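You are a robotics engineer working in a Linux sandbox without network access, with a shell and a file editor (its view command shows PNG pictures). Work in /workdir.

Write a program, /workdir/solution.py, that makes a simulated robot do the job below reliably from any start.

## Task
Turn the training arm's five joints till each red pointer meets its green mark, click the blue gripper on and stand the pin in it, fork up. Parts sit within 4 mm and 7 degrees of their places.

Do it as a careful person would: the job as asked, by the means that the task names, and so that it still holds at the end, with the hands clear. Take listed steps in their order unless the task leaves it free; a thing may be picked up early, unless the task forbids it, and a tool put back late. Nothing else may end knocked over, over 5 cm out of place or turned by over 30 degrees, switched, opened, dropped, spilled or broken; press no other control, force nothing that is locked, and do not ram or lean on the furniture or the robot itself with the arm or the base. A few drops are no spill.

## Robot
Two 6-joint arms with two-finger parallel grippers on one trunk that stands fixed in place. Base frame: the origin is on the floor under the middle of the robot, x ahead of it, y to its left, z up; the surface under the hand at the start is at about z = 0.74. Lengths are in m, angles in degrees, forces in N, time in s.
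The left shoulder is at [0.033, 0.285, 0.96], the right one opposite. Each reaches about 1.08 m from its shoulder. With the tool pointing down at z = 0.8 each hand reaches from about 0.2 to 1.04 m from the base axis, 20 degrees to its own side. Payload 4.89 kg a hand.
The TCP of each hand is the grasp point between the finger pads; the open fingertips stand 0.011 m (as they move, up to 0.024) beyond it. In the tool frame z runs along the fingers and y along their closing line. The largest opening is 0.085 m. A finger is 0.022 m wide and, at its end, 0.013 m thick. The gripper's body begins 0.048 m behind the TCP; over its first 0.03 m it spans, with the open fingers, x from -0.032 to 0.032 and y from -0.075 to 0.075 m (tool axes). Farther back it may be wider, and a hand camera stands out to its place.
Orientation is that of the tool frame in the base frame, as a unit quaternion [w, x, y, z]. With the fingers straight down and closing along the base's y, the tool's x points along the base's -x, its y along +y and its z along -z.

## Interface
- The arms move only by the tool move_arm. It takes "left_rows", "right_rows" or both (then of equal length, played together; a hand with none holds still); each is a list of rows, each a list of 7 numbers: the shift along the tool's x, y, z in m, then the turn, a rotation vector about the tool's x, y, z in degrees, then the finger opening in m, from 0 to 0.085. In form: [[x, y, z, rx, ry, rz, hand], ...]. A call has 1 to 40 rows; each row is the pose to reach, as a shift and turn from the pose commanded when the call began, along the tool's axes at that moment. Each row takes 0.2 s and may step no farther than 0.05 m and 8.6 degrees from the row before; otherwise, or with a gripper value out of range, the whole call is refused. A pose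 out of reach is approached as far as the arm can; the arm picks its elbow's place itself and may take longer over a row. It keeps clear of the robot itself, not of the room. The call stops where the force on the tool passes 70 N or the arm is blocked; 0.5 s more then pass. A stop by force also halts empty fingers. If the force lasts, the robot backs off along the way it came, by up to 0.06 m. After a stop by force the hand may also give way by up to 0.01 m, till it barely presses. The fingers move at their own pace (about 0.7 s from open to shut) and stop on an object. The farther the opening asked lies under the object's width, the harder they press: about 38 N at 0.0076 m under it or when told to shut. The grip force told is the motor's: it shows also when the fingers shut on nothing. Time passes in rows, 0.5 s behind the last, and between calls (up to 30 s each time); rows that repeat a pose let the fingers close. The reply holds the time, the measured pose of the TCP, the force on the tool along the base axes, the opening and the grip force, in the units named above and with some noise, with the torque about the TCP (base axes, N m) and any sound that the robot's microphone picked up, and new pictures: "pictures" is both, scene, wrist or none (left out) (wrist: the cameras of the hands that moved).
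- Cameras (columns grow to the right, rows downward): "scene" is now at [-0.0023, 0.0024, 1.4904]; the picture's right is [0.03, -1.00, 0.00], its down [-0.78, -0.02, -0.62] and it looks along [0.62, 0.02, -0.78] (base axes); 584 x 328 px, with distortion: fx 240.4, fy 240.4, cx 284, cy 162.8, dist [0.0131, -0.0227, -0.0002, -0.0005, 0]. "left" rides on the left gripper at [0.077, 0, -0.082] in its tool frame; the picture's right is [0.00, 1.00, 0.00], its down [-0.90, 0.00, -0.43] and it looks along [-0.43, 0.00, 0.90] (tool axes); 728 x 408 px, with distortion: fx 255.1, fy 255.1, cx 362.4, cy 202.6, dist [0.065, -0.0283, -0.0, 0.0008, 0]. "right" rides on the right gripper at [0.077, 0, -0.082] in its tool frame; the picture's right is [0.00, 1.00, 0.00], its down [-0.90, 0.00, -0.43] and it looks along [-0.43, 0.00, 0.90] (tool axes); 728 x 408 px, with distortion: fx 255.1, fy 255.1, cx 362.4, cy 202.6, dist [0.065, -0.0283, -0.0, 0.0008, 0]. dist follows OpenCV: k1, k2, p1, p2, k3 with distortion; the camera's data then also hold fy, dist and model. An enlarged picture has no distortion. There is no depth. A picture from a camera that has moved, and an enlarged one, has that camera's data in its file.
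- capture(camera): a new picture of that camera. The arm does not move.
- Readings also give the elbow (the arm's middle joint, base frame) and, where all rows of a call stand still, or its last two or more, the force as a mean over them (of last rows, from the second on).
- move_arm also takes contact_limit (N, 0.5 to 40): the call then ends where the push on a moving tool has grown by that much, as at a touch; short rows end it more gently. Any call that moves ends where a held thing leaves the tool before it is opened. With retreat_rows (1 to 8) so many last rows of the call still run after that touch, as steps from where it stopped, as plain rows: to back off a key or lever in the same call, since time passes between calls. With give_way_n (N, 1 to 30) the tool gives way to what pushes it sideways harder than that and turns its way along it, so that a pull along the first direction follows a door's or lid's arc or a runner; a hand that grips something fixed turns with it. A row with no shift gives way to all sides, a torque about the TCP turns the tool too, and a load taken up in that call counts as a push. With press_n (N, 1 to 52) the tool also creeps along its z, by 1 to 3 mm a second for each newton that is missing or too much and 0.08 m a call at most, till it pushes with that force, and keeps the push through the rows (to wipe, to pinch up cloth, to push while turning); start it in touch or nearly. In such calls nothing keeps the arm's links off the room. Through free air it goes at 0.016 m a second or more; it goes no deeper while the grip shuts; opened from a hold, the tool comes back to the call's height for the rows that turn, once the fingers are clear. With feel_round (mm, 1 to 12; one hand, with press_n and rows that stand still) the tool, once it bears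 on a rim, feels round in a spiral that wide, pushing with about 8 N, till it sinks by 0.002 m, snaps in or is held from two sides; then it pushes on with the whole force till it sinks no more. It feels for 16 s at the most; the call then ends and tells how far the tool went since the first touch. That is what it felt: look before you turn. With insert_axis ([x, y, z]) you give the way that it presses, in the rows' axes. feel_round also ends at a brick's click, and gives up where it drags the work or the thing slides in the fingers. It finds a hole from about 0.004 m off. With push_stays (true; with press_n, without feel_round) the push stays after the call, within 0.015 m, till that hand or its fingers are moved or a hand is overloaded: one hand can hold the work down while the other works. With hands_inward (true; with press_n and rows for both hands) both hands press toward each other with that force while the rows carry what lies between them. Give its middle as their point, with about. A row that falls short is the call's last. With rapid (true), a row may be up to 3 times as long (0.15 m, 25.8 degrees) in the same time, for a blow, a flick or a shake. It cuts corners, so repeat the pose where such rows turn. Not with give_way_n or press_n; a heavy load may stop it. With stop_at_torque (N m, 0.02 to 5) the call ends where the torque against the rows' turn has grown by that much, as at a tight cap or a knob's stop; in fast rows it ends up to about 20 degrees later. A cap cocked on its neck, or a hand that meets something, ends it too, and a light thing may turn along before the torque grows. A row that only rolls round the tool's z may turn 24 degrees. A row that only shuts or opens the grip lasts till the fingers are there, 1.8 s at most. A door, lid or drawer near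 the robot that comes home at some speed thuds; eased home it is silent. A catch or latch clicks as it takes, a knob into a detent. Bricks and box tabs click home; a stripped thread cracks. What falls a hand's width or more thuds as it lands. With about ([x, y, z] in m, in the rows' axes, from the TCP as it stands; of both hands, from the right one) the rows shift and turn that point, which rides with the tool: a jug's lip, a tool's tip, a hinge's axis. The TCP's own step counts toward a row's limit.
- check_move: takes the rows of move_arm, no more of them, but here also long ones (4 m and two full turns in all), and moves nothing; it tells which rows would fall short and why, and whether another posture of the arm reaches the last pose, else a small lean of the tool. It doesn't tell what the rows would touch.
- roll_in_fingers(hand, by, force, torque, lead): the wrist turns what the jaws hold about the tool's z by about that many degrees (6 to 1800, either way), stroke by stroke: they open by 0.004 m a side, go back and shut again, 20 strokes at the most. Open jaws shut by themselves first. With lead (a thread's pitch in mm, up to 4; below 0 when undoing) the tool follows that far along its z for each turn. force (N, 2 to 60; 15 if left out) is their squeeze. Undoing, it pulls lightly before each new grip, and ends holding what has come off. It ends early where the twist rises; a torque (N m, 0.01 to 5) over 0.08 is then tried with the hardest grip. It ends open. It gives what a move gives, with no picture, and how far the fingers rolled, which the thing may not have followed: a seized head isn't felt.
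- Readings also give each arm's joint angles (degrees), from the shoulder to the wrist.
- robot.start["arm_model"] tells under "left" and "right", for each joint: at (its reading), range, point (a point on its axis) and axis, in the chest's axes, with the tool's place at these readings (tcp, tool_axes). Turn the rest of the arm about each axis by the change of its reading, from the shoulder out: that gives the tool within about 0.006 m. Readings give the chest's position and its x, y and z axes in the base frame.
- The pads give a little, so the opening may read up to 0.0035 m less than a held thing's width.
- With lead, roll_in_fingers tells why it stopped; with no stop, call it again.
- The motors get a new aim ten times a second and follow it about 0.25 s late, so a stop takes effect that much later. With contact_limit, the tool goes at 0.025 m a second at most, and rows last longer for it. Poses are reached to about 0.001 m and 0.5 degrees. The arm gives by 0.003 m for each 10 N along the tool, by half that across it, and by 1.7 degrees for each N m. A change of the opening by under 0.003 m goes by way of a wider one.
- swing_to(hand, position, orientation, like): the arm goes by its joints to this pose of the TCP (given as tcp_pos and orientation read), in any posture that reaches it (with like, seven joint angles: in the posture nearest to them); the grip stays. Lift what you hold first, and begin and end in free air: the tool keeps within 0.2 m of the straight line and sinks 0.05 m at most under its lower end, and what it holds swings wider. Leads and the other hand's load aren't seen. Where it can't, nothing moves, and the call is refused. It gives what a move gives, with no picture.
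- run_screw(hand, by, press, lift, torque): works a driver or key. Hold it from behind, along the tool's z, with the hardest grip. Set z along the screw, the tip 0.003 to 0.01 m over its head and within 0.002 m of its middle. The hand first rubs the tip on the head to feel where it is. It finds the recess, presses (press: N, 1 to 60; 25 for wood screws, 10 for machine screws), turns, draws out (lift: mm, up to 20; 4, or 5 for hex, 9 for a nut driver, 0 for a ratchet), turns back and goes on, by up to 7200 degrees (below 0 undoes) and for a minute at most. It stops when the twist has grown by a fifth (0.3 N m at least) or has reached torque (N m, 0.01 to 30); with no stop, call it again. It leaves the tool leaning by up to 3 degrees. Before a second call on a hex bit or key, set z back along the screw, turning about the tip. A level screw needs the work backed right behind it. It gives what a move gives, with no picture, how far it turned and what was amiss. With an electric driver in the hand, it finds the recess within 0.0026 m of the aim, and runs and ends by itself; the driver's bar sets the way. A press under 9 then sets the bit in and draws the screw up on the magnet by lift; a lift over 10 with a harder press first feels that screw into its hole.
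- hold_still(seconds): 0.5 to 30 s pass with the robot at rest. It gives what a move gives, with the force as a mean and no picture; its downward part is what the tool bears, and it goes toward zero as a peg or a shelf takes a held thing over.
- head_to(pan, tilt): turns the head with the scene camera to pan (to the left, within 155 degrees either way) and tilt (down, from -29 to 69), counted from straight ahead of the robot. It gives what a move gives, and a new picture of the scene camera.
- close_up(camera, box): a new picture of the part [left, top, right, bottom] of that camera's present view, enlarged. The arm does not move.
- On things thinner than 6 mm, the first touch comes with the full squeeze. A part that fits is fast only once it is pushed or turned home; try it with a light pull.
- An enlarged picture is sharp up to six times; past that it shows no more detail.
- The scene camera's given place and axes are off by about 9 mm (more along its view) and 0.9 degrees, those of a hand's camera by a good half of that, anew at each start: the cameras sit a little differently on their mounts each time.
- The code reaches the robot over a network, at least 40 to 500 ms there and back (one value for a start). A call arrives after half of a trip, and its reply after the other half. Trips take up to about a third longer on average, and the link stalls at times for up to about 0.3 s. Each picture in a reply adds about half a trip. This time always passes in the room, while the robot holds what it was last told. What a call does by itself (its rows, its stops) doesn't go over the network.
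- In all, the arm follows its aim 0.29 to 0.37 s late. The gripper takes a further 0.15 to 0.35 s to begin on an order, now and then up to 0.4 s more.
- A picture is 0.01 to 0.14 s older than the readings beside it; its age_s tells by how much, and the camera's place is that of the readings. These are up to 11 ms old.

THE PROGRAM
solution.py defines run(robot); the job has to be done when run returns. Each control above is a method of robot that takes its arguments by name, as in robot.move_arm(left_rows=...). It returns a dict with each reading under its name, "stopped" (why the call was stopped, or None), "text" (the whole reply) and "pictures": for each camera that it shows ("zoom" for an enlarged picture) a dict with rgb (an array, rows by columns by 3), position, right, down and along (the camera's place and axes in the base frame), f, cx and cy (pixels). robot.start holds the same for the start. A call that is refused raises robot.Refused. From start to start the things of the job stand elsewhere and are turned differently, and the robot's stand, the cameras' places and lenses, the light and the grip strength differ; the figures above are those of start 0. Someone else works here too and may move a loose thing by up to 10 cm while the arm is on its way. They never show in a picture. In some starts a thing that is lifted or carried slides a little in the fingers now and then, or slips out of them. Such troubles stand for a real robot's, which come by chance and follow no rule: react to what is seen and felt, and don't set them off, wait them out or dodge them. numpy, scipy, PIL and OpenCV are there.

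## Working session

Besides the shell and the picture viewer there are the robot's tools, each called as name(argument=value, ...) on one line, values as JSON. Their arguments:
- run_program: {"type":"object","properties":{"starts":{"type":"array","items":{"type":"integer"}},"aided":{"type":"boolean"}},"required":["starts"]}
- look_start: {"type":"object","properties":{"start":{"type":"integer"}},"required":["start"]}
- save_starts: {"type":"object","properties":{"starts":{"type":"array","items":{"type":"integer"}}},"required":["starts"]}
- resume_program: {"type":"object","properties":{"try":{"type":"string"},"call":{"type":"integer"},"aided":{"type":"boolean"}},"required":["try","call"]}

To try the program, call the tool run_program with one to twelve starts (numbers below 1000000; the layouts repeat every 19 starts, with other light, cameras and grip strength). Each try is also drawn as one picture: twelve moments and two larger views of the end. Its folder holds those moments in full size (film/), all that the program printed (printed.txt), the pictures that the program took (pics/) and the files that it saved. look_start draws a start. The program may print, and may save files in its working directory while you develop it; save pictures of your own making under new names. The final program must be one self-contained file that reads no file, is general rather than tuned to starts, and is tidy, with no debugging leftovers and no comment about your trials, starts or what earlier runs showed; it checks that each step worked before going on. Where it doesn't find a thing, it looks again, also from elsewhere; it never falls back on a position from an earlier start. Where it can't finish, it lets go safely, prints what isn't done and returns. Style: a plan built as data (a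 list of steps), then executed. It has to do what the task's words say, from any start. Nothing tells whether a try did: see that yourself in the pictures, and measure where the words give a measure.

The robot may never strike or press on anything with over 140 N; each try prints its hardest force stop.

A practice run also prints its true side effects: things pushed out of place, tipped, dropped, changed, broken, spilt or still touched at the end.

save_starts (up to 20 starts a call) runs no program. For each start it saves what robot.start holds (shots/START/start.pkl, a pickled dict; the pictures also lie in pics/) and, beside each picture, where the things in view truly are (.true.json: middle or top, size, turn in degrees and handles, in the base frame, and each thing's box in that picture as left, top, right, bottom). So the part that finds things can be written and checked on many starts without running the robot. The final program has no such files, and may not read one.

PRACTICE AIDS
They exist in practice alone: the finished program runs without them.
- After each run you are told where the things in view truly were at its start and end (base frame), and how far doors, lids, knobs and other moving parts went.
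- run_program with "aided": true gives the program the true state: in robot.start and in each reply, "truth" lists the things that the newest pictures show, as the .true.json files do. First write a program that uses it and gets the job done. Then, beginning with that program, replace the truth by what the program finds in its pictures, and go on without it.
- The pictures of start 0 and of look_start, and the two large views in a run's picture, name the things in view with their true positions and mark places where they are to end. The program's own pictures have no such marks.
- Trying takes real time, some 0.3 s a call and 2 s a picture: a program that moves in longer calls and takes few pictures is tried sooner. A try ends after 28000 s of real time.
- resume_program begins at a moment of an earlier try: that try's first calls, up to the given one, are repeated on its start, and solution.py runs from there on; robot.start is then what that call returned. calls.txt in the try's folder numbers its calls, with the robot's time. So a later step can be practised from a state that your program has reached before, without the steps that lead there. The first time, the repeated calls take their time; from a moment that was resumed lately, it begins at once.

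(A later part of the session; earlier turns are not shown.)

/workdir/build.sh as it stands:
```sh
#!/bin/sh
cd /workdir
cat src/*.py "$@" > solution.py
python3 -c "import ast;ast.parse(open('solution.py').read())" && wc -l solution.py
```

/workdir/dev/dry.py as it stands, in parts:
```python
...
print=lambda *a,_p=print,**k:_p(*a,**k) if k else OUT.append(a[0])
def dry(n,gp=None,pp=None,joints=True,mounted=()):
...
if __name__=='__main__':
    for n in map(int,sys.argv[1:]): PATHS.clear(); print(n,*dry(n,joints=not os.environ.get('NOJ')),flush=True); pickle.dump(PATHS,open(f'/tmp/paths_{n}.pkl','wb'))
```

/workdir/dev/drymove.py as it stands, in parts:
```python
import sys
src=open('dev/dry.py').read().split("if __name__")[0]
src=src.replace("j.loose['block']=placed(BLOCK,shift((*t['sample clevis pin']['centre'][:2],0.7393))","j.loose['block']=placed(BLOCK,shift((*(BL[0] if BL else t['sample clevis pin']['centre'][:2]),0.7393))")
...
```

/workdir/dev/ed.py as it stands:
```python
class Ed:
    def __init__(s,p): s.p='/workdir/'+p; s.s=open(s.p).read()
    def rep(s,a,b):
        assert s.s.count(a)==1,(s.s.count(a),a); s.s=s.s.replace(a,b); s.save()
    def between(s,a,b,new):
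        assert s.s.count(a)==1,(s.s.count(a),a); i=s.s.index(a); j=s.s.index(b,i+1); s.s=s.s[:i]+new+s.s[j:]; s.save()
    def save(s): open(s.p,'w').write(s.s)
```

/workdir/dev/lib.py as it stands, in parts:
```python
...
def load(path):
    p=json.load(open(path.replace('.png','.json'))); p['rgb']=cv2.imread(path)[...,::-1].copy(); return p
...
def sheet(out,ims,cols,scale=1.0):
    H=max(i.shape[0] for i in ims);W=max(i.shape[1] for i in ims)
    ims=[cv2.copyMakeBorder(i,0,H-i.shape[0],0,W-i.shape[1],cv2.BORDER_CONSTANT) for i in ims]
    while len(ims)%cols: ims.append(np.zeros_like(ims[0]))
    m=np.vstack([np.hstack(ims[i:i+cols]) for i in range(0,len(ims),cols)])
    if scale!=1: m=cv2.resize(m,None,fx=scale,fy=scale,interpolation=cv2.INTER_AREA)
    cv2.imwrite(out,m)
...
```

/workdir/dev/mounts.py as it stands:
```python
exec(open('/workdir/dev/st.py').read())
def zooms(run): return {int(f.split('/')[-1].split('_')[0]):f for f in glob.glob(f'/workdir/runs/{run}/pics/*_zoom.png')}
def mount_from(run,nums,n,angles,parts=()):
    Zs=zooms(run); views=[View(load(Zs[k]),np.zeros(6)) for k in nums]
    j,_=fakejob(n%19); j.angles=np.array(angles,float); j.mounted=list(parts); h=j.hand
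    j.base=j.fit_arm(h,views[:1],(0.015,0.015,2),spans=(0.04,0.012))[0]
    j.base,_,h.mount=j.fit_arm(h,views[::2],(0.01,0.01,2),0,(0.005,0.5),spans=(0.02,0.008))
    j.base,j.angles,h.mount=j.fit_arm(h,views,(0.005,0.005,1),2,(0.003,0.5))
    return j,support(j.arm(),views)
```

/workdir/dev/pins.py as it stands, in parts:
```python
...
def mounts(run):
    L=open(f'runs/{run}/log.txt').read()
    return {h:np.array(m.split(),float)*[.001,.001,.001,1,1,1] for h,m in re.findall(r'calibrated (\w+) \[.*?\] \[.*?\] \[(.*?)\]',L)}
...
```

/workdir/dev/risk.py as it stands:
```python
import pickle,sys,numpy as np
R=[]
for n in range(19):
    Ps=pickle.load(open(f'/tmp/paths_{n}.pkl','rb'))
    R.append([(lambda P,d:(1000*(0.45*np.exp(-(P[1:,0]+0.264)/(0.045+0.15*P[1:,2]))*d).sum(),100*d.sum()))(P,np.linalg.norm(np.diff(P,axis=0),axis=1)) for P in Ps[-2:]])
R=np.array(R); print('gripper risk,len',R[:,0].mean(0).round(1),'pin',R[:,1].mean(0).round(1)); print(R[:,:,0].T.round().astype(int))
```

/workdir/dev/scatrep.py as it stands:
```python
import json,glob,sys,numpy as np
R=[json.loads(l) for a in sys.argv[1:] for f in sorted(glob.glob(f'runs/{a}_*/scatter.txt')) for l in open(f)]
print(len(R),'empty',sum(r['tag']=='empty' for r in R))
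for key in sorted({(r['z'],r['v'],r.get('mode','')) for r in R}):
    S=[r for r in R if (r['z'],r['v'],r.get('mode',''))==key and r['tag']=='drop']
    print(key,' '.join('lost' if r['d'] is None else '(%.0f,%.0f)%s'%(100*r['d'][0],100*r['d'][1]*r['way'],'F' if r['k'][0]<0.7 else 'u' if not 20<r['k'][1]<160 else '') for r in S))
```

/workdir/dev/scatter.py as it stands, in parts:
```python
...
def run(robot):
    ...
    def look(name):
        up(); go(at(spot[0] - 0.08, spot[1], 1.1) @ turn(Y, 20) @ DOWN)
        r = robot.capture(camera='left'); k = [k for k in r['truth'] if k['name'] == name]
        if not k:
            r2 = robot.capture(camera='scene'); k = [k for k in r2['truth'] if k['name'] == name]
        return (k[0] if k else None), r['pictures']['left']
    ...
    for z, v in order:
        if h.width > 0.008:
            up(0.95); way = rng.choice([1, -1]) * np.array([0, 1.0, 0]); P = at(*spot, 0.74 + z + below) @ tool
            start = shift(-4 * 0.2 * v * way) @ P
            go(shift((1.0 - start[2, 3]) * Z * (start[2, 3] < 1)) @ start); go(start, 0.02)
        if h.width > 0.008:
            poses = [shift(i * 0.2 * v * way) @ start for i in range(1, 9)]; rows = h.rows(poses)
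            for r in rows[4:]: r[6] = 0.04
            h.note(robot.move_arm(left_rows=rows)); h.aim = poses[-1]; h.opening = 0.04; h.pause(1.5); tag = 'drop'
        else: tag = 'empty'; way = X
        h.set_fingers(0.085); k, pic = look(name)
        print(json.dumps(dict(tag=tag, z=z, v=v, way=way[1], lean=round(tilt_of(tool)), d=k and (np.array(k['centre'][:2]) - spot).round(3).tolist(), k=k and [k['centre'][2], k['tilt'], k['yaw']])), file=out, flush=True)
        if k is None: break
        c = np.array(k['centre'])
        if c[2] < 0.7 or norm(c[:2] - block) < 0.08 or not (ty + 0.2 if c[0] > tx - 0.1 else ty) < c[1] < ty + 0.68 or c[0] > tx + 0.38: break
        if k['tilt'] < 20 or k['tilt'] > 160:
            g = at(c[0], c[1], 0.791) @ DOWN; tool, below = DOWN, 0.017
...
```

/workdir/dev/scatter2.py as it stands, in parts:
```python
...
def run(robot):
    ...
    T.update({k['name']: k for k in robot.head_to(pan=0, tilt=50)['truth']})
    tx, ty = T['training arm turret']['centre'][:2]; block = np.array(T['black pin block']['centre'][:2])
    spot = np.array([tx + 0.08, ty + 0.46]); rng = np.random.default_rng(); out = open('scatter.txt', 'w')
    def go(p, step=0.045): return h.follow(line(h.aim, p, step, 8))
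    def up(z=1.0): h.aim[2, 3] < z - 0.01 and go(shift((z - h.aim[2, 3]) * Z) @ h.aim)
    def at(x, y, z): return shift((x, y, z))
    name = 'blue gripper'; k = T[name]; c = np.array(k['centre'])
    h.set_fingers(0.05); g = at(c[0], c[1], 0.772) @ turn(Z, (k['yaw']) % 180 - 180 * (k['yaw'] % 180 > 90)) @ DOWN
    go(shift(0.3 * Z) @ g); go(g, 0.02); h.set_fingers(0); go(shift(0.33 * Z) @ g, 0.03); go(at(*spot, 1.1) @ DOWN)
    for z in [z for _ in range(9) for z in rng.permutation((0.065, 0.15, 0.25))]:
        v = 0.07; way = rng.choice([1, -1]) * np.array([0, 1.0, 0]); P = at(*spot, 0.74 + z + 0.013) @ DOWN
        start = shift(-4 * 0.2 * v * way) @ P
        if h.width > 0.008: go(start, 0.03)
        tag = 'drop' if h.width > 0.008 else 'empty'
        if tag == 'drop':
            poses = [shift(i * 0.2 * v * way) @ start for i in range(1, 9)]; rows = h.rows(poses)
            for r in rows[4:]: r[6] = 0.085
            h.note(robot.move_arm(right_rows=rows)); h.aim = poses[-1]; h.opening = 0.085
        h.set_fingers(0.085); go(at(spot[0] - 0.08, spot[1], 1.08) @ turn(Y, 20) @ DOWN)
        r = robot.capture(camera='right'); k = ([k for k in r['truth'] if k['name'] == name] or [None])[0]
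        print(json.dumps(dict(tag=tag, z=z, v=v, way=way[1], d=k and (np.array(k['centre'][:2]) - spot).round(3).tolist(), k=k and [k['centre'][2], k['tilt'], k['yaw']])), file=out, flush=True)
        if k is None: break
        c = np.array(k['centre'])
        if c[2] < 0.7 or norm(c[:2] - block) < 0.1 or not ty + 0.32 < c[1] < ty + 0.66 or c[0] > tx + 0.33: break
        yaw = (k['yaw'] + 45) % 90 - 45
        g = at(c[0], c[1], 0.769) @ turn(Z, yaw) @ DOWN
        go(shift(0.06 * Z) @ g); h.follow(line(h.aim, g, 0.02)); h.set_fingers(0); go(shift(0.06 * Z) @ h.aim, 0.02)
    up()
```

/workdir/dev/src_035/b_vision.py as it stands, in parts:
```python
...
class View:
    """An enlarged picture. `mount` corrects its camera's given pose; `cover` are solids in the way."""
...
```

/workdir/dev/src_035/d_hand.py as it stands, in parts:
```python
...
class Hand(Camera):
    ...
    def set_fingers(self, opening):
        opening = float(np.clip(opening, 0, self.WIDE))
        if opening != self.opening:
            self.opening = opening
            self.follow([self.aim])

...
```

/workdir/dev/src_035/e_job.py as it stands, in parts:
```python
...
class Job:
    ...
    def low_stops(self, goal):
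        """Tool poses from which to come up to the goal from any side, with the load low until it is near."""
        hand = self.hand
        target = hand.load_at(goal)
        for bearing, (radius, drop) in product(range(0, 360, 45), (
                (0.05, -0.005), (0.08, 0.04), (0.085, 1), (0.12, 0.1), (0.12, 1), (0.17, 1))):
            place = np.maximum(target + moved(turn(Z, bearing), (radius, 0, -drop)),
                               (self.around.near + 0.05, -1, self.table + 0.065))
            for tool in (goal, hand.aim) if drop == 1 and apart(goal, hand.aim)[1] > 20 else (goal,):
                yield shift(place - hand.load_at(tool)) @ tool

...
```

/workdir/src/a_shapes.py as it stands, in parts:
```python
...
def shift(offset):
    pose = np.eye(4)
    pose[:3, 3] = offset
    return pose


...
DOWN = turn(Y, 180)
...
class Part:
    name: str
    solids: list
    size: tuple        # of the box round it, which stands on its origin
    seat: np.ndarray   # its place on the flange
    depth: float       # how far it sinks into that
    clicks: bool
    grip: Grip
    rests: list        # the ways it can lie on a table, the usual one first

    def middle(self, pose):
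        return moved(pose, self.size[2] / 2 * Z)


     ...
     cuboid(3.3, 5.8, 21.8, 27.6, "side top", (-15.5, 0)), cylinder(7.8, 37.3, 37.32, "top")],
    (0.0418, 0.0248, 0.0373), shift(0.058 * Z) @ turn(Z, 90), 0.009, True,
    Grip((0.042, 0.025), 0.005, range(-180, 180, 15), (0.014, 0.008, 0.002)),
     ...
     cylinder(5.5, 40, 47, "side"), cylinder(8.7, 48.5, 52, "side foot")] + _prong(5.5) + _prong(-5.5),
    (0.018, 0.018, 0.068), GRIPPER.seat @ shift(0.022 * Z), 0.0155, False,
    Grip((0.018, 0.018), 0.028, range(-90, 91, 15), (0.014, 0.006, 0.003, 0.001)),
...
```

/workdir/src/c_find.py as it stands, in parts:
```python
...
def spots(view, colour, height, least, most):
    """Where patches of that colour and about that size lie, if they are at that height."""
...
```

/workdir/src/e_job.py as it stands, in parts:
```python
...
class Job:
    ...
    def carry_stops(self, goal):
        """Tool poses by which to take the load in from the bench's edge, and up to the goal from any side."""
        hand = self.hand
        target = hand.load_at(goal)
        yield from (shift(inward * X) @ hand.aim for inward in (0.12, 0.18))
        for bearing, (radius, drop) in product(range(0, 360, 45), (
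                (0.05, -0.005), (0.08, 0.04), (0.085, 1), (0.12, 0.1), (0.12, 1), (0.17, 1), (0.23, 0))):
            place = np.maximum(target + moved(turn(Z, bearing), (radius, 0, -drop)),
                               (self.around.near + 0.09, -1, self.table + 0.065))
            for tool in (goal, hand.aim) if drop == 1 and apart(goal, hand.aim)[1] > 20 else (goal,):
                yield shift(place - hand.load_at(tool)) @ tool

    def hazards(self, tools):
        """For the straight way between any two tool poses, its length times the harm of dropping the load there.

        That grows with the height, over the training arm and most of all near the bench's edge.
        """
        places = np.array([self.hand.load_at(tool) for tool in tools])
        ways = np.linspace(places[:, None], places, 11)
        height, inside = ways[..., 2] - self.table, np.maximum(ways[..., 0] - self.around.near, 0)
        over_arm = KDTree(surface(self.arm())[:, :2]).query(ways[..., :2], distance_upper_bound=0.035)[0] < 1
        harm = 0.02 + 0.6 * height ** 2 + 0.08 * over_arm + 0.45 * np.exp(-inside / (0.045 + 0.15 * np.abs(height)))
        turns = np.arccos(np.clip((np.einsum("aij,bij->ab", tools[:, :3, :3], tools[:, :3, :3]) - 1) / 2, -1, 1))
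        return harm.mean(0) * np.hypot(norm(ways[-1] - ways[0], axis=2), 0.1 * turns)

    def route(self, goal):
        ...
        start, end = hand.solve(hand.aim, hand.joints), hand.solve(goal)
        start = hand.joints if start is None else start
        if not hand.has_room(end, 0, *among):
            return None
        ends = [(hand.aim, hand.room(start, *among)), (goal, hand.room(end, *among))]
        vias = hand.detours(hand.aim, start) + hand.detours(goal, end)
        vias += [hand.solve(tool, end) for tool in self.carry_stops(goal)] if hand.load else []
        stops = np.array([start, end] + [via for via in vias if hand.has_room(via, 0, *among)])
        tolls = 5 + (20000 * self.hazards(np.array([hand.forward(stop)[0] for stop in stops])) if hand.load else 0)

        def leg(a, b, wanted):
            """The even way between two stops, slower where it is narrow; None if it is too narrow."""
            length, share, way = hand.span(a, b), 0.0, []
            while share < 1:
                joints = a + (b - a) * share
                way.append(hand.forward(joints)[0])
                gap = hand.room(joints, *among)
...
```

run_program(starts=[1012,1031,1010], aided=true)

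```text
start 1012: the program crashed; ended at 30 s after 11 calls; force stops 0; side effects: arm gripper is still touched; picture: runs/038_start1012/film.png
truly, at the start (base frame, m): sample clevis pin middle [0.303, 0.033, 0.778], turned -40.0 degrees; blue gripper middle [0.413, -0.237, 0.759], turned -4.0 degrees; training arm forearm middle [0.477, 0.028, 0.908], turned to -60.0 degrees (shut -60.0, open 0.0); training arm wrist middle [0.49, 0.096, 0.875], turned to 120.0 degrees (shut 120.0, open 0.0); training arm flange middle [0.517, 0.122, 0.854], turned to 90.0 degrees (shut 90.0, open 0.0); training arm upper link middle [0.447, -0.059, 0.888], turned to 60.0 degrees (shut 60.0, open 0.0); leaflet middle [0.642, -0.393, 0.873], turned -103.0 degrees; training arm turret middle [0.454, -0.109, 0.807], turned to -45.0 degrees (shut -45.0, open 0.0); black pin block middle [0.303, 0.033, 0.749], turned -64.0 degrees
truly, at the end (base frame, m): sample clevis pin middle [0.303, 0.033, 0.778], turned -40.0 degrees; blue gripper middle [0.52, 0.283, 1.08], turned 0.0 degrees; training arm wrist middle [0.49, 0.096, 0.875], turned to 120.0 degrees (shut 120.0, open 0.0); training arm flange middle [0.517, 0.122, 0.854], turned to 90.0 degrees (shut 90.0, open 0.0); training arm forearm middle [0.477, 0.028, 0.908], turned to -60.0 degrees (shut -60.0, open 0.0); training arm upper link middle [0.447, -0.059, 0.888], turned to 60.0 degrees (shut 60.0, open 0.0); gold cover disc middle [0.325, 0.6, 0.744], turned -90.0 degrees
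truly, parts that move: training arm forearm turns from -60 (shut) to 0 (open) degrees: -60 at the start, -60 to -60 on the way, -60 at the end; training arm wrist turns from 120 (shut) to 0 (open) degrees: 120 at the start, 120 to 120 on the way, 120 at the end; training arm flange turns from 90 (shut) to 0 (open) degrees: 90 at the start, 90 to 90 on the way, 90 at the end; training arm upper link turns from 60 (shut) to 0 (open) degrees: 60 at the start, 60 to 60 on the way, 60 at the end; training arm turret turns from -45 (shut) to 0 (open) degrees: -45 at the start, -45 to -45 on the way, -45 at the end
Traceback (most recent call last):
  File "solution.py", line 1892, in run
    h.note(robot.move_arm(right_rows=rows)); h.aim = poses[-1]; h.opening = 0.085
           ~~~~~~~~~~~~~~^^^^^^^^^^^^^^^^^
Refused: row 1 steps farther than a row can; nothing moved

start 1031: the program crashed; ended at 47 s after 27 calls; force stops 0; side effects: arm gripper is still touched; picture: runs/038_start1031/film.png
truly, at the start (base frame, m): sample clevis pin middle [0.303, 0.033, 0.778], turned -40.0 degrees; blue gripper middle [0.413, -0.237, 0.759], turned -4.0 degrees; training arm forearm middle [0.477, 0.028, 0.908], turned to -60.0 degrees (shut -60.0, open 0.0); training arm flange middle [0.517, 0.122, 0.854], turned to 90.0 degrees (shut 90.0, open 0.0); training arm wrist middle [0.49, 0.096, 0.875], turned to 120.0 degrees (shut 120.0, open 0.0); leaflet middle [0.642, -0.393, 0.873], turned -103.0 degrees; training arm upper link middle [0.447, -0.059, 0.888], turned to 60.0 degrees (shut 60.0, open 0.0); training arm turret middle [0.454, -0.109, 0.807], turned to -45.0 degrees (shut -45.0, open 0.0); black pin block middle [0.303, 0.033, 0.749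], turned -64.0 degrees
truly, at the end (base frame, m): blue gripper middle [0.506, 0.386, 0.819], turned 9.0 degrees; training arm flange middle [0.517, 0.122, 0.854], turned to 90.0 degrees (shut 90.0, open 0.0); gold cover disc middle [0.325, 0.6, 0.744], turned -90.0 degrees; training arm wrist middle [0.49, 0.096, 0.875], turned to 120.0 degrees (shut 120.0, open 0.0); training arm forearm middle [0.477, 0.028, 0.908], turned to -60.0 degrees (shut -60.0, open 0.0)
truly, parts that move: training arm forearm turns from -60 (shut) to 0 (open) degrees: -60 at the start, -60 to -60 on the way, -60 at the end; training arm flange turns from 90 (shut) to 0 (open) degrees: 90 at the start, 90 to 90 on the way, 90 at the end; training arm wrist turns from 120 (shut) to 0 (open) degrees: 120 at the start, 120 to 120 on the way, 120 at the end; training arm upper link turns from 60 (shut) to 0 (open) degrees: 60 at the start, 60 to 60 on the way, 60 at the end; training arm turret turns from -45 (shut) to 0 (open) degrees: -45 at the start, -45 to -45 on the way, -45 at the end
Traceback (most recent call last):
  File "solution.py", line 1892, in run
    h.note(robot.move_arm(right_rows=rows)); h.aim = poses[-1]; h.opening = 0.085
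           ~~~~~~~~~~~~~~^^^^^^^^^^^^^^^^^
Refused: row 1 steps farther than a row can; nothing moved

start 1010: the program crashed; ended at 37 s after 19 calls; force stops 0; side effects: arm gripper is still touched; picture: runs/038_start1010/film.png
truly, at the start (base frame, m): sample clevis pin middle [0.499, 0.07, 0.778], turned -75.0 degrees; blue gripper middle [0.495, -0.258, 0.759], turned 154.0 degrees; training arm forearm middle [0.577, 0.028, 0.908], turned to -60.0 degrees (shut -60.0, open 0.0); training arm wrist middle [0.59, 0.096, 0.875], turned to 120.0 degrees (shut 120.0, open 0.0); training arm flange middle [0.617, 0.121, 0.854], turned to 90.0 degrees (shut 90.0, open 0.0); leaflet middle [0.764, -0.33, 0.873], turned -82.0 degrees; training arm upper link middle [0.547, -0.059, 0.888], turned to 60.0 degrees (shut 60.0, open 0.0); training arm turret middle [0.554, -0.109, 0.807], turned to -45.0 degrees (shut -45.0, open 0.0); black pin block middle [0.499, 0.07, 0.749], turned -99.0 degrees
truly, at the end (base frame, m): sample clevis pin middle [0.499, 0.07, 0.778], turned -75.0 degrees; blue gripper middle [0.606, 0.307, 0.872], turned 171.0 degrees; training arm flange middle [0.617, 0.121, 0.854], turned to 90.0 degrees (shut 90.0, open 0.0); training arm wrist middle [0.59, 0.096, 0.875], turned to 120.0 degrees (shut 120.0, open 0.0); training arm forearm middle [0.577, 0.028, 0.908], turned to -60.0 degrees (shut -60.0, open 0.0); black pin block middle [0.499, 0.07, 0.749], turned -99.0 degrees; training arm upper link middle [0.547, -0.059, 0.888], turned to 60.0 degrees (shut 60.0, open 0.0); gold cover disc middle [0.425, 0.6, 0.744], turned -90.0 degrees; training arm turret middle [0.554, -0.109, 0.807], turned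 to -45.0 degrees (shut -45.0, open 0.0)
truly, parts that move: training arm forearm turns from -60 (shut) to 0 (open) degrees: -60 at the start, -60 to -60 on the way, -60 at the end; training arm wrist turns from 120 (shut) to 0 (open) degrees: 120 at the start, 120 to 120 on the way, 120 at the end; training arm flange turns from 90 (shut) to 0 (open) degrees: 90 at the start, 90 to 90 on the way, 90 at the end; training arm upper link turns from 60 (shut) to 0 (open) degrees: 60 at the start, 60 to 60 on the way, 60 at the end; training arm turret turns from -45 (shut) to 0 (open) degrees: -45 at the start, -45 to -45 on the way, -45 at the end
Traceback (most recent call last):
  File "solution.py", line 1892, in run
    h.note(robot.move_arm(right_rows=rows)); h.aim = poses[-1]; h.opening = 0.085
           ~~~~~~~~~~~~~~^^^^^^^^^^^^^^^^^
Refused: row 1 steps farther than a row can; nothing moved
```

```bash
cd /workdir; python3 dev/scatrep.py 038
```

```text
3 empty 0
(0.065, 0.07, '') (-3,-4)u
(0.15, 0.07, '') (-4,-9)u
(0.25, 0.07, '') (-22,-7)u
```

```bash
cd /workdir; python3 - <<'E'
exec(open('/workdir/dev/ed.py').read())
e=Ed('dev/scatter2.py')
e.rep("go(at(*spot, 1.1) @ DOWN)\n","""g = at(tx + 0.2, 0.27, 0.774) @ DOWN
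    go(shift(0.33 * Z) @ g); go(g, 0.02); h.set_fingers(0.085); go(shift(0.4 * Z) @ g); go(h.home)
    h = job.hands[1]; go(shift(0.2 * Z) @ g); go(shift(-0.003 * Z) @ g, 0.02); h.set_fingers(0); go(shift(0.06 * Z) @ h.aim, 0.02)
""")
e.rep("right_rows","left_rows"); e.rep("camera='right'","camera='left'")
e.rep("        if h.width > 0.008: go(start, 0.03)\n","        if h.width > 0.008 and not go(start, 0.03): break\n")
E
./build.sh dev/scatter2.py
```

```text
1904 solution.py
```

run_program(starts=[1012,1031,1010], aided=true)

```text
start 1012: the program ran to its end; ended at 219 s after 98 calls; force stops 0; side effects: arm gripper was dropped, not set down; picture: runs/039_start1012/film.png
truly, at the start (base frame, m): sample clevis pin middle [0.303, 0.033, 0.778], turned -40.0 degrees; blue gripper middle [0.413, -0.237, 0.759], turned -4.0 degrees; training arm forearm middle [0.477, 0.028, 0.908], turned to -60.0 degrees (shut -60.0, open 0.0); training arm wrist middle [0.49, 0.096, 0.875], turned to 120.0 degrees (shut 120.0, open 0.0); training arm flange middle [0.517, 0.122, 0.854], turned to 90.0 degrees (shut 90.0, open 0.0); training arm upper link middle [0.447, -0.059, 0.888], turned to 60.0 degrees (shut 60.0, open 0.0); leaflet middle [0.642, -0.393, 0.873], turned -103.0 degrees; training arm turret middle [0.454, -0.109, 0.807], turned to -45.0 degrees (shut -45.0, open 0.0); black pin block middle [0.303, 0.033, 0.749], turned -64.0 degrees
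truly, at the end (base frame, m): sample clevis pin middle [0.303, 0.033, 0.778], turned -40.0 degrees; blue gripper middle [0.56, 0.371, 0.752], turned -72.0 degrees; training arm flange middle [0.517, 0.122, 0.854], turned to 90.0 degrees (shut 90.0, open 0.0); training arm wrist middle [0.49, 0.096, 0.875], turned to 120.0 degrees (shut 120.0, open 0.0); training arm forearm middle [0.477, 0.028, 0.908], turned to -60.0 degrees (shut -60.0, open 0.0); training arm upper link middle [0.447, -0.059, 0.888], turned to 60.0 degrees (shut 60.0, open 0.0); gold cover disc middle [0.325, 0.6, 0.744], turned -90.0 degrees
truly, parts that move: training arm forearm turns from -60 (shut) to 0 (open) degrees: -60 at the start, -60 to -60 on the way, -60 at the end; training arm wrist turns from 120 (shut) to 0 (open) degrees: 120 at the start, 120 to 120 on the way, 120 at the end; training arm flange turns from 90 (shut) to 0 (open) degrees: 90 at the start, 90 to 90 on the way, 90 at the end; training arm upper link turns from 60 (shut) to 0 (open) degrees: 60 at the start, 60 to 60 on the way, 60 at the end; training arm turret turns from -45 (shut) to 0 (open) degrees: -45 at the start, -45 to -45 on the way, -45 at the end

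start 1031: the program ran to its end; ended at 307 s after 181 calls; force stops 0; side effects: arm gripper was dropped, not set down; picture: runs/039_start1031/film.png
truly, at the start (base frame, m): sample clevis pin middle [0.303, 0.033, 0.778], turned -40.0 degrees; blue gripper middle [0.413, -0.237, 0.759], turned -4.0 degrees; training arm forearm middle [0.477, 0.028, 0.908], turned to -60.0 degrees (shut -60.0, open 0.0); training arm flange middle [0.517, 0.122, 0.854], turned to 90.0 degrees (shut 90.0, open 0.0); training arm wrist middle [0.49, 0.096, 0.875], turned to 120.0 degrees (shut 120.0, open 0.0); leaflet middle [0.642, -0.393, 0.873], turned -103.0 degrees; training arm upper link middle [0.447, -0.059, 0.888], turned to 60.0 degrees (shut 60.0, open 0.0); training arm turret middle [0.454, -0.109, 0.807], turned to -45.0 degrees (shut -45.0, open 0.0); black pin block middle [0.303, 0.033, 0.749], turned -64.0 degrees
truly, at the end (base frame, m): sample clevis pin middle [0.303, 0.033, 0.778], turned -40.0 degrees; blue gripper middle [0.508, 0.185, 0.752], turned -170.0 degrees; training arm flange middle [0.517, 0.122, 0.854], turned to 90.0 degrees (shut 90.0, open 0.0); training arm wrist middle [0.49, 0.096, 0.875], turned to 120.0 degrees (shut 120.0, open 0.0); training arm forearm middle [0.477, 0.028, 0.908], turned to -60.0 degrees (shut -60.0, open 0.0); gold cover disc middle [0.325, 0.6, 0.744], turned -90.0 degrees
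truly, parts that move: training arm forearm turns from -60 (shut) to 0 (open) degrees: -60 at the start, -60 to -60 on the way, -60 at the end; training arm flange turns from 90 (shut) to 0 (open) degrees: 90 at the start, 90 to 90 on the way, 90 at the end; training arm wrist turns from 120 (shut) to 0 (open) degrees: 120 at the start, 120 to 120 on the way, 120 at the end; training arm upper link turns from 60 (shut) to 0 (open) degrees: 60 at the start, 60 to 60 on the way, 60 at the end; training arm turret turns from -45 (shut) to 0 (open) degrees: -45 at the start, -45 to -45 on the way, -45 at the end

start 1010: the program ran to its end; ended at 50 s after 20 calls; force stops 0; side effects: none; picture: runs/039_start1010/film.png
truly, at the start (base frame, m): sample clevis pin middle [0.499, 0.07, 0.778], turned -75.0 degrees; blue gripper middle [0.495, -0.258, 0.759], turned 154.0 degrees; training arm forearm middle [0.577, 0.028, 0.908], turned to -60.0 degrees (shut -60.0, open 0.0); training arm wrist middle [0.59, 0.096, 0.875], turned to 120.0 degrees (shut 120.0, open 0.0); training arm flange middle [0.617, 0.121, 0.854], turned to 90.0 degrees (shut 90.0, open 0.0); leaflet middle [0.764, -0.33, 0.873], turned -82.0 degrees; training arm upper link middle [0.547, -0.059, 0.888], turned to 60.0 degrees (shut 60.0, open 0.0); training arm turret middle [0.554, -0.109, 0.807], turned to -45.0 degrees (shut -45.0, open 0.0); black pin block middle [0.499, 0.07, 0.749], turned -99.0 degrees
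truly, at the end (base frame, m): sample clevis pin middle [0.499, 0.07, 0.778], turned -75.0 degrees; blue gripper middle [0.652, 0.17, 0.752], turned -18.0 degrees; training arm flange middle [0.617, 0.121, 0.854], turned to 90.0 degrees (shut 90.0, open 0.0); training arm wrist middle [0.59, 0.096, 0.875], turned to 120.0 degrees (shut 120.0, open 0.0); training arm forearm middle [0.577, 0.028, 0.908], turned to -60.0 degrees (shut -60.0, open 0.0); gold cover disc middle [0.425, 0.6, 0.744], turned -90.0 degrees; black pin block middle [0.499, 0.07, 0.749], turned -99.0 degrees
truly, parts that move: training arm forearm turns from -60 (shut) to 0 (open) degrees: -60 at the start, -60 to -60 on the way, -60 at the end; training arm wrist turns from 120 (shut) to 0 (open) degrees: 120 at the start, 120 to 120 on the way, 120 at the end; training arm flange turns from 90 (shut) to 0 (open) degrees: 90 at the start, 90 to 90 on the way, 90 at the end; training arm upper link turns from 60 (shut) to 0 (open) degrees: 60 at the start, 60 to 60 on the way, 60 at the end; training arm turret turns from -45 (shut) to 0 (open) degrees: -45 at the start, -45 to -45 on the way, -45 at the end
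```

```bash
cd /workdir; python3 dev/scatrep.py 039
```

```text
32 empty 2
(0.065, 0.07, '') (0,2)u (-2,4)u (0,1)u (0,2) (-0,1)u (0,1)u (0,1)u (6,4) (-1,4) (-0,0)
(0.15, 0.07, '') (-3,2)u (-0,3)u (0,2)u (0,1)u (0,2)u (-0,2)u (-1,-1) (0,1) (0,2) (12,2)
(0.25, 0.07, '') (-4,15) (-0,2)u (0,2)u (1,-6) (-0,-3)u (-0,2)u (-0,2)u (0,2) (6,2)u (-3,17)
```

```bash
cd /workdir; python3 - <<'E'
exec(open('/workdir/dev/ed.py').read())
e=Ed('src/a_shapes.py')
e.rep("""    clicks: bool
""","""    clicks: bool
    strays: float      # about how far it rolls or tumbles from even a low fall
""")
e.rep("0.009, True,","0.009, True, 0.01,")
e.rep("0.0155, False,","0.0155, False, 0.035,")
e=Ed('src/e_job.py')
e.rep("""        harm = 0.02 + 0.6 * height ** 2 + 0.08 * over_arm + 0.45 * np.exp(-inside / (0.045 + 0.15 * np.abs(height)))
""","""        scatter = self.hand.load[0].strays + 0.22 * np.abs(height)
        harm = 0.01 + 0.6 * scatter ** 2 / 0.1 + 0.3 * height * over_arm + 0.45 * np.exp(-inside / scatter)
""".replace("0.6 * scatter ** 2 / 0.1","6 * scatter ** 2"))
e.rep("(self.around.near + 0.09, -1,","(self.around.near + 0.08, -1,")
e=Ed('dev/risk.py')
e.rep("(lambda P,d:(1000*(0.45*np.exp(-(P[1:,0]+0.264)/(0.045+0.15*P[1:,2]))*d)","(lambda P,d:(1000*(0.45*np.exp(-(P[1:,0]+0.264)/((0.01 if P[-1,2]<0.26 else 0.035)+0.22*P[1:,2]))*d)")
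e=Ed('dev/dry.py')
e.rep("for n in map(int,sys.argv[1:]): PATHS.clear(); print(n,*dry(n,joints=not os.environ.get('NOJ')),flush=True)","for n in map(int,sys.argv[1:]): PATHS.clear(); print(n,*dry(n,joints=n==6 or not os.environ.get('NOJ')),flush=True)")
E
python3 dev/risk.py; export OMP_NUM_THREADS=1; (seq 0 18 | NOJ=1 xargs -P 2 -n 1 python3 dev/dry.py) 2>&1 | sed 's/ risk [0-9]*//g' | cut -c1-200 | sort -n; python3 dev/plotpaths.py $(seq 0 18); python3 dev/risk.py
```

```text
gripper risk,len [12.4 40.6] pin [13.1 36.2]
[[19  4  6  4 14  6 12 15 15 19  4 13 13 15 19 12 14 14 15]
 [17 14 12 13 12 16 13 14 12 12 12 13 12 15 12 13 13 12 13]]
0 True r0/25 [45 rows, 36 high, z0.25 x-0.16] >0| r15/18 [44 rows, 27 high, z0.29 x-0.17] >15| rows 416 43s
1 True r15/42 [29 rows, 19 high, z0.25 x-0.12] >15| r0/18 [40 rows, 28 high, z0.29 x-0.12] >0| rows 383 18s
2 True r30/42 [30 rows, 20 high, z0.25 x-0.12] >30| r0/18 [36 rows, 27 high, z0.29 x-0.12] >0| rows 415 21s
3 True r15/42 [49 rows, 18 high, z0.25 x-0.18] >15| l0/18 [30 rows, 22 high, z0.29 x-0.12] >0| rows 417 30s
4 True r0/25 [53 rows, 40 high, z0.25 x-0.16] >0| NOVIEW(0.27, 20, 8) l0/18 [36 rows, 26 high, z0.29 x-0.12] >0| rows 461 33s
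5 True r30/42 [54 rows, 43 high, z0.26 x-0.12] >30| l0/18 [46 rows, 25 high, z0.29 x-0.15] >0| rows 485 35s
6 True r0/25 ASIDE[ 0.36 -0.31]1 r7/24 r30/24 r30/24 r30/34 r30/34 r0/21 r0/25 [47 rows, 37 high, z0.25 x-0.12] >0| r0/18 [32 rows, 24 high, z0.29 x-0.12] >0| rows 984 51s
7 True r15/25 [35 rows, 22 high, z0.25 x-0.19] >15| r0/18 [52 rows, 23 high, z0.29 x-0.15] >0| rows 397 25s
8 True r15/42 [42 rows, 19 high, z0.25 x-0.18] >15| NOVIEW(0.27, 20, 8) l0/18 [36 rows, 25 high, z0.29 x-0.12] >0| rows 416 16s
9 True r0/42 [44 rows, 36 high, z0.25 x-0.18] >0| r0/18 [33 rows, 25 high, z0.29 x-0.12] >0| rows 398 18s
10 True r0/25 [62 rows, 40 high, z0.25 x-0.12] >0| r0/18 [33 rows, 25 high, z0.29 x-0.12] >0| rows 380 18s
11 True r0/25 [45 rows, 35 high, z0.25 x-0.16] >0| r0/18 [38 rows, 27 high, z0.29 x-0.12] >0| rows 383 36s
12 True r0/25 [54 rows, 40 high, z0.25 x-0.16] >0| l0/18 [34 rows, 25 high, z0.29 x-0.12] >0| rows 437 26s
13 True r30/25 [35 rows, 23 high, z0.24 x-0.17] >30| r0/18 [39 rows, 27 high, z0.29 x-0.12] >0| rows 418 22s
14 True r15/42 [55 rows, 18 high, z0.25 x-0.18] >15| r0/18 [33 rows, 24 high, z0.29 x-0.12] >0| rows 403 20s
15 True l30/42 [30 rows, 19 high, z0.25 x-0.18] >30| l0/18 [31 rows, 22 high, z0.29 x-0.12] >0| rows 433 22s
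16 True r15/42 [31 rows, 19 high, z0.25 x-0.18] >15| r0/18 [36 rows, 27 high, z0.29 x-0.12] >0| rows 366 17s
17 True r0/25 [46 rows, 36 high, z0.25 x-0.16] >0| r0/18 [37 rows, 28 high, z0.29 x-0.12] >0| rows 391 28s
18 True r30/42 [52 rows, 18 high, z0.25 x-0.18] >30| r0/18 [38 rows, 26 high, z0.29 x-0.12] >0| rows 397 21s
gripper risk,len [13.9 39.2] pin [13.1 36.2]
[[18  7  6 16 18 10 12 15 13 19  4 18 17 15 16 13 14 18 15]
 [17 14 12 13 12 16 13 14 12 12 12 13 12 15 12 13 13 12 13]]
```

View /tmp/a.png

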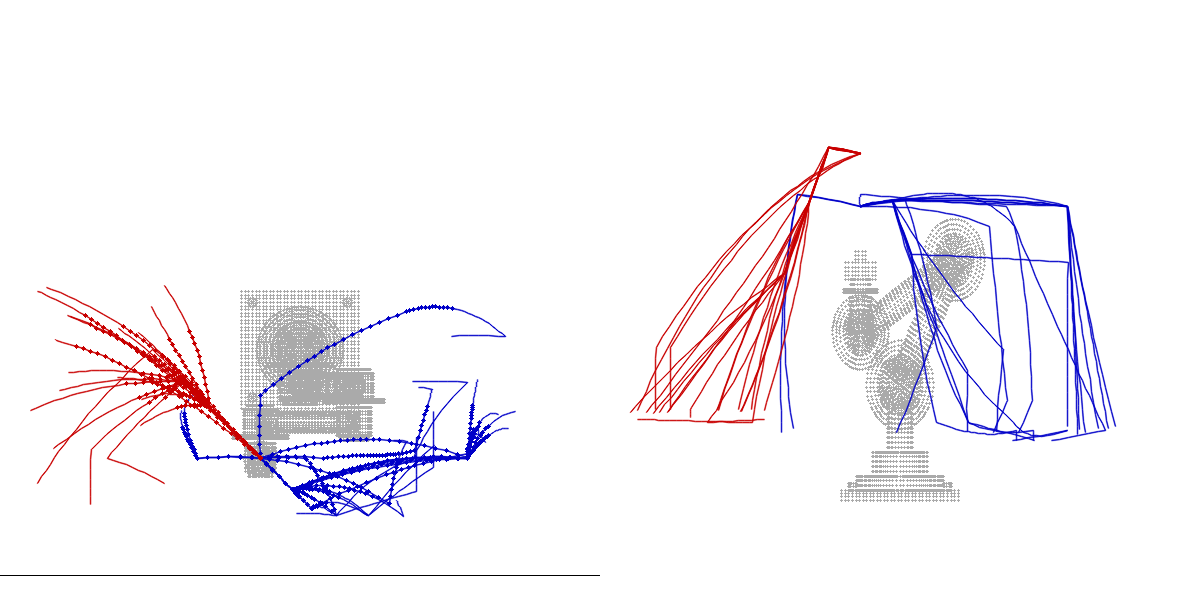

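```bash
cd /workdir; cat > /tmp/t4.py <<'E'
exec(open('/workdir/dev/mounts.py').read())
ims=[]
for n in (112,113,114):
    run=f'035_start{n}'; Zs=zooms(run); S=sorted(int(f.split('/')[-1].split('_')[0]) for f in glob.glob(f'runs/{run}/pics/*_scene.png'))
    print(n,BASES[n%19],S)
    for k in S[3:-1]:
        im=cv2.imread(Zs[k+1])[40:300,130:460].copy(); cv2.putText(im,f'{n}/{k}',(3,14),0,.5,(0,255,255)); ims.append(im)
        v=View(load(Zs[k+1]),np.zeros(6)); print('   ',k,[ (p[:2]-BASES[n%19]).round(2).tolist() for p in spots(v,'blue',0.752,0.005,0.05) if abs(p[1]-BASES[n%19][1])<0.5])
sheet('/tmp/a.png',ims,4,1.0)
E
OMP_NUM_THREADS=1 python3 /tmp/t4.py; grep -h -E "route|FOUND|slipped|thud" runs/030_*/log.txt | grep -B3 -A2 slipped | cut -c1-170
```

```text
112 (0.505, -0.06) [0, 4, 43, 274, 310, 350, 426]
    274 [[-0.09, -0.22]]
    310 [[-0.18, -0.16], [-0.16, -0.17]]
    350 [[0.19, -0.34], [-0.17, -0.1], [-0.18, -0.09]]
113 (0.555, -0.11) [0, 4, 43, 242, 308, 434, 545]
    242 [[-0.04, -0.13]]
    308 [[0.05, -0.1]]
    434 [[-0.11, 0.17]]
114 (0.655, -0.01) [0, 4, 43, 244, 284, 351]
    244 [[-0.07, -0.24]]
    284 [[-0.2, -0.04]]
FOUND pin [468.2  20.4 778.1] axis [0. 0. 1.] true None t 435.9
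FOUND blue gripper [ 371.5 -135.6  756.2] axis [0. 0. 1.] true None t 57.4
FOUND blue gripper [ 371.5 -135.6  756.2] axis [0. 0. 1.] true None t 386.3
PRINT While trying to click the blue gripper on: the blue gripper slipped out of the fingers.
FOUND blue gripper [ 342.9 -106.4  756.2] axis [0. 0. 1.] true None t 464.4
FOUND pin [566.6 211.1 775.5] axis [0. 0. 1.] true None t 625.1
```

View /tmp/a.png

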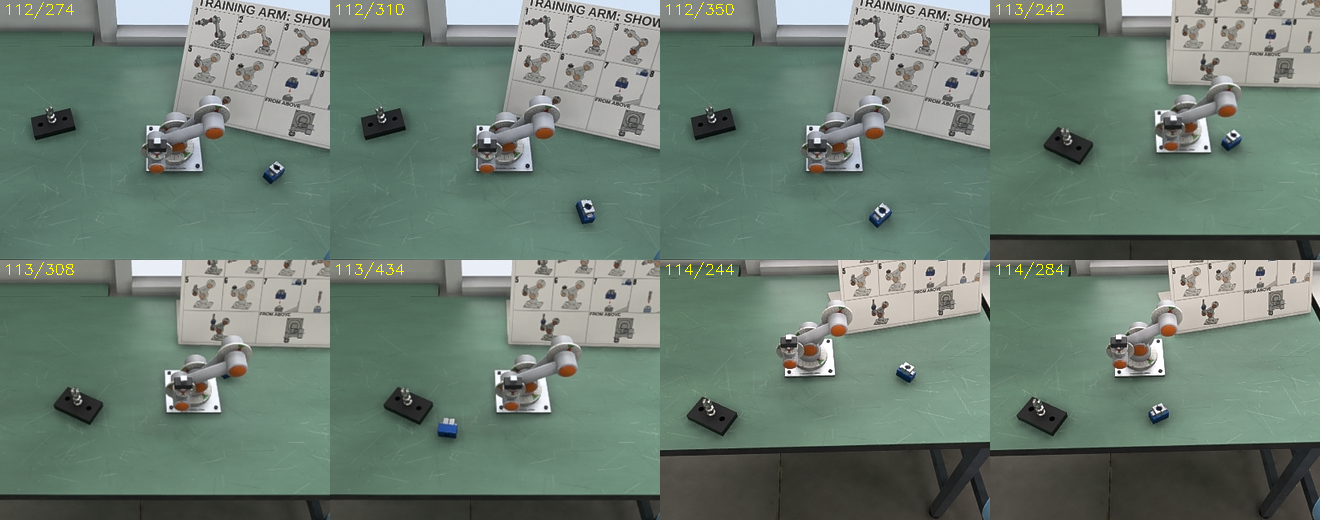

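```bash
cd /workdir; python3 - <<'E'
exec(open('/workdir/dev/ed.py').read())
e=Ed('src/e_job.py')
e.rep("harm = 0.01 + 6 * scatter ** 2 + 0.3 * height * over_arm +","harm = 0.004 + 2.5 * height ** 2 + 0.5 * height * over_arm +")
e.rep("(self.around.near + 0.08, -1,","(self.around.near + 0.055, -1,")
e.rep("(0.12, 1), (0.17, 1), (0.23, 0))):","(0.12, 1), (0.17, 1))):")
e.rep("20000 * self.hazards","10000 * self.hazards")
E
export OMP_NUM_THREADS=1; (seq 0 18 | NOJ=1 xargs -P 2 -n 1 python3 dev/dry.py) 2>&1 | sed 's/ risk [0-9]*//g' | cut -c1-200 | sort -n; python3 dev/plotpaths.py $(seq 0 18); python3 dev/risk.py
```

```text
0 True r0/25 [56 rows, 19 high, z0.25 x-0.20] >0| r15/18 [44 rows, 27 high, z0.29 x-0.17] >15| rows 427 24s
1 True r15/42 [51 rows, 20 high, z0.25 x-0.12] >15| r0/18 [49 rows, 23 high, z0.29 x-0.12] >0| rows 414 15s
2 True r30/42 [38 rows, 20 high, z0.25 x-0.12] >30| r0/18 [36 rows, 27 high, z0.29 x-0.12] >0| rows 423 18s
3 True r15/42 [59 rows, 18 high, z0.25 x-0.20] >15| l0/18 [30 rows, 22 high, z0.29 x-0.12] >0| rows 427 23s
4 True r0/25 [55 rows, 19 high, z0.25 x-0.20] >0| NOVIEW(0.27, 20, 8) l0/18 [44 rows, 23 high, z0.29 x-0.12] >0| rows 471 25s
5 True r30/42 [54 rows, 43 high, z0.26 x-0.12] >30| l0/18 [55 rows, 24 high, z0.29 x-0.15] >0| rows 494 36s
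6 True r0/25 ASIDE[ 0.36 -0.31]1 r7/24 r30/24 r30/24 r30/34 r30/34 r0/21 r0/25 [46 rows, 19 high, z0.25 x-0.21] >0| r0/18 [32 rows, 24 high, z0.29 x-0.12] >0| rows 983 49s
7 True r15/25 [52 rows, 19 high, z0.25 x-0.21] >15| r0/18 [52 rows, 23 high, z0.29 x-0.15] >0| rows 414 22s
8 True r15/42 [39 rows, 18 high, z0.25 x-0.17] >15| NOVIEW(0.27, 20, 8) l0/18 [49 rows, 23 high, z0.29 x-0.12] >0| rows 426 17s
9 True r0/42 [42 rows, 17 high, z0.25 x-0.21] >0| r0/18 [33 rows, 25 high, z0.29 x-0.12] >0| rows 396 15s
10 True r0/25 [63 rows, 54 high, z0.25 x-0.12] >0| r0/18 [33 rows, 25 high, z0.29 x-0.12] >0| rows 381 33s
11 True r0/25 [58 rows, 19 high, z0.25 x-0.20] >0| r0/18 [44 rows, 23 high, z0.29 x-0.12] >0| rows 402 27s
12 True r0/25 [68 rows, 19 high, z0.25 x-0.21] >0| l0/18 [34 rows, 25 high, z0.29 x-0.12] >0| rows 451 20s
13 True r30/25 [42 rows, 20 high, z0.25 x-0.21] >30| r0/18 [51 rows, 23 high, z0.29 x-0.12] >0| rows 437 21s
14 True r15/42 [56 rows, 18 high, z0.25 x-0.20] >15| r0/18 [35 rows, 26 high, z0.29 x-0.12] >0| rows 406 16s
15 True l30/42 [27 rows, 18 high, z0.25 x-0.18] >30| l0/18 [31 rows, 22 high, z0.29 x-0.12] >0| rows 430 20s
16 True r15/42 [29 rows, 19 high, z0.25 x-0.18] >15| r0/18 [36 rows, 27 high, z0.29 x-0.12] >0| rows 364 17s
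17 True r0/25 [49 rows, 19 high, z0.25 x-0.21] >0| r0/18 [37 rows, 28 high, z0.29 x-0.12] >0| rows 394 22s
18 True r30/42 [57 rows, 18 high, z0.25 x-0.18] >30| r0/18 [46 rows, 23 high, z0.29 x-0.12] >0| rows 410 17s
gripper risk,len [16.9 41.7] pin [12.9 38.8]
[[23  7  7 17 22 10 23 20 13 20  4 24 23 23 17 15 15 23 15]
 [17 13 12 13 12 15 14 14 12 12 12 12 12 13 12 13 13 12 12]]
```

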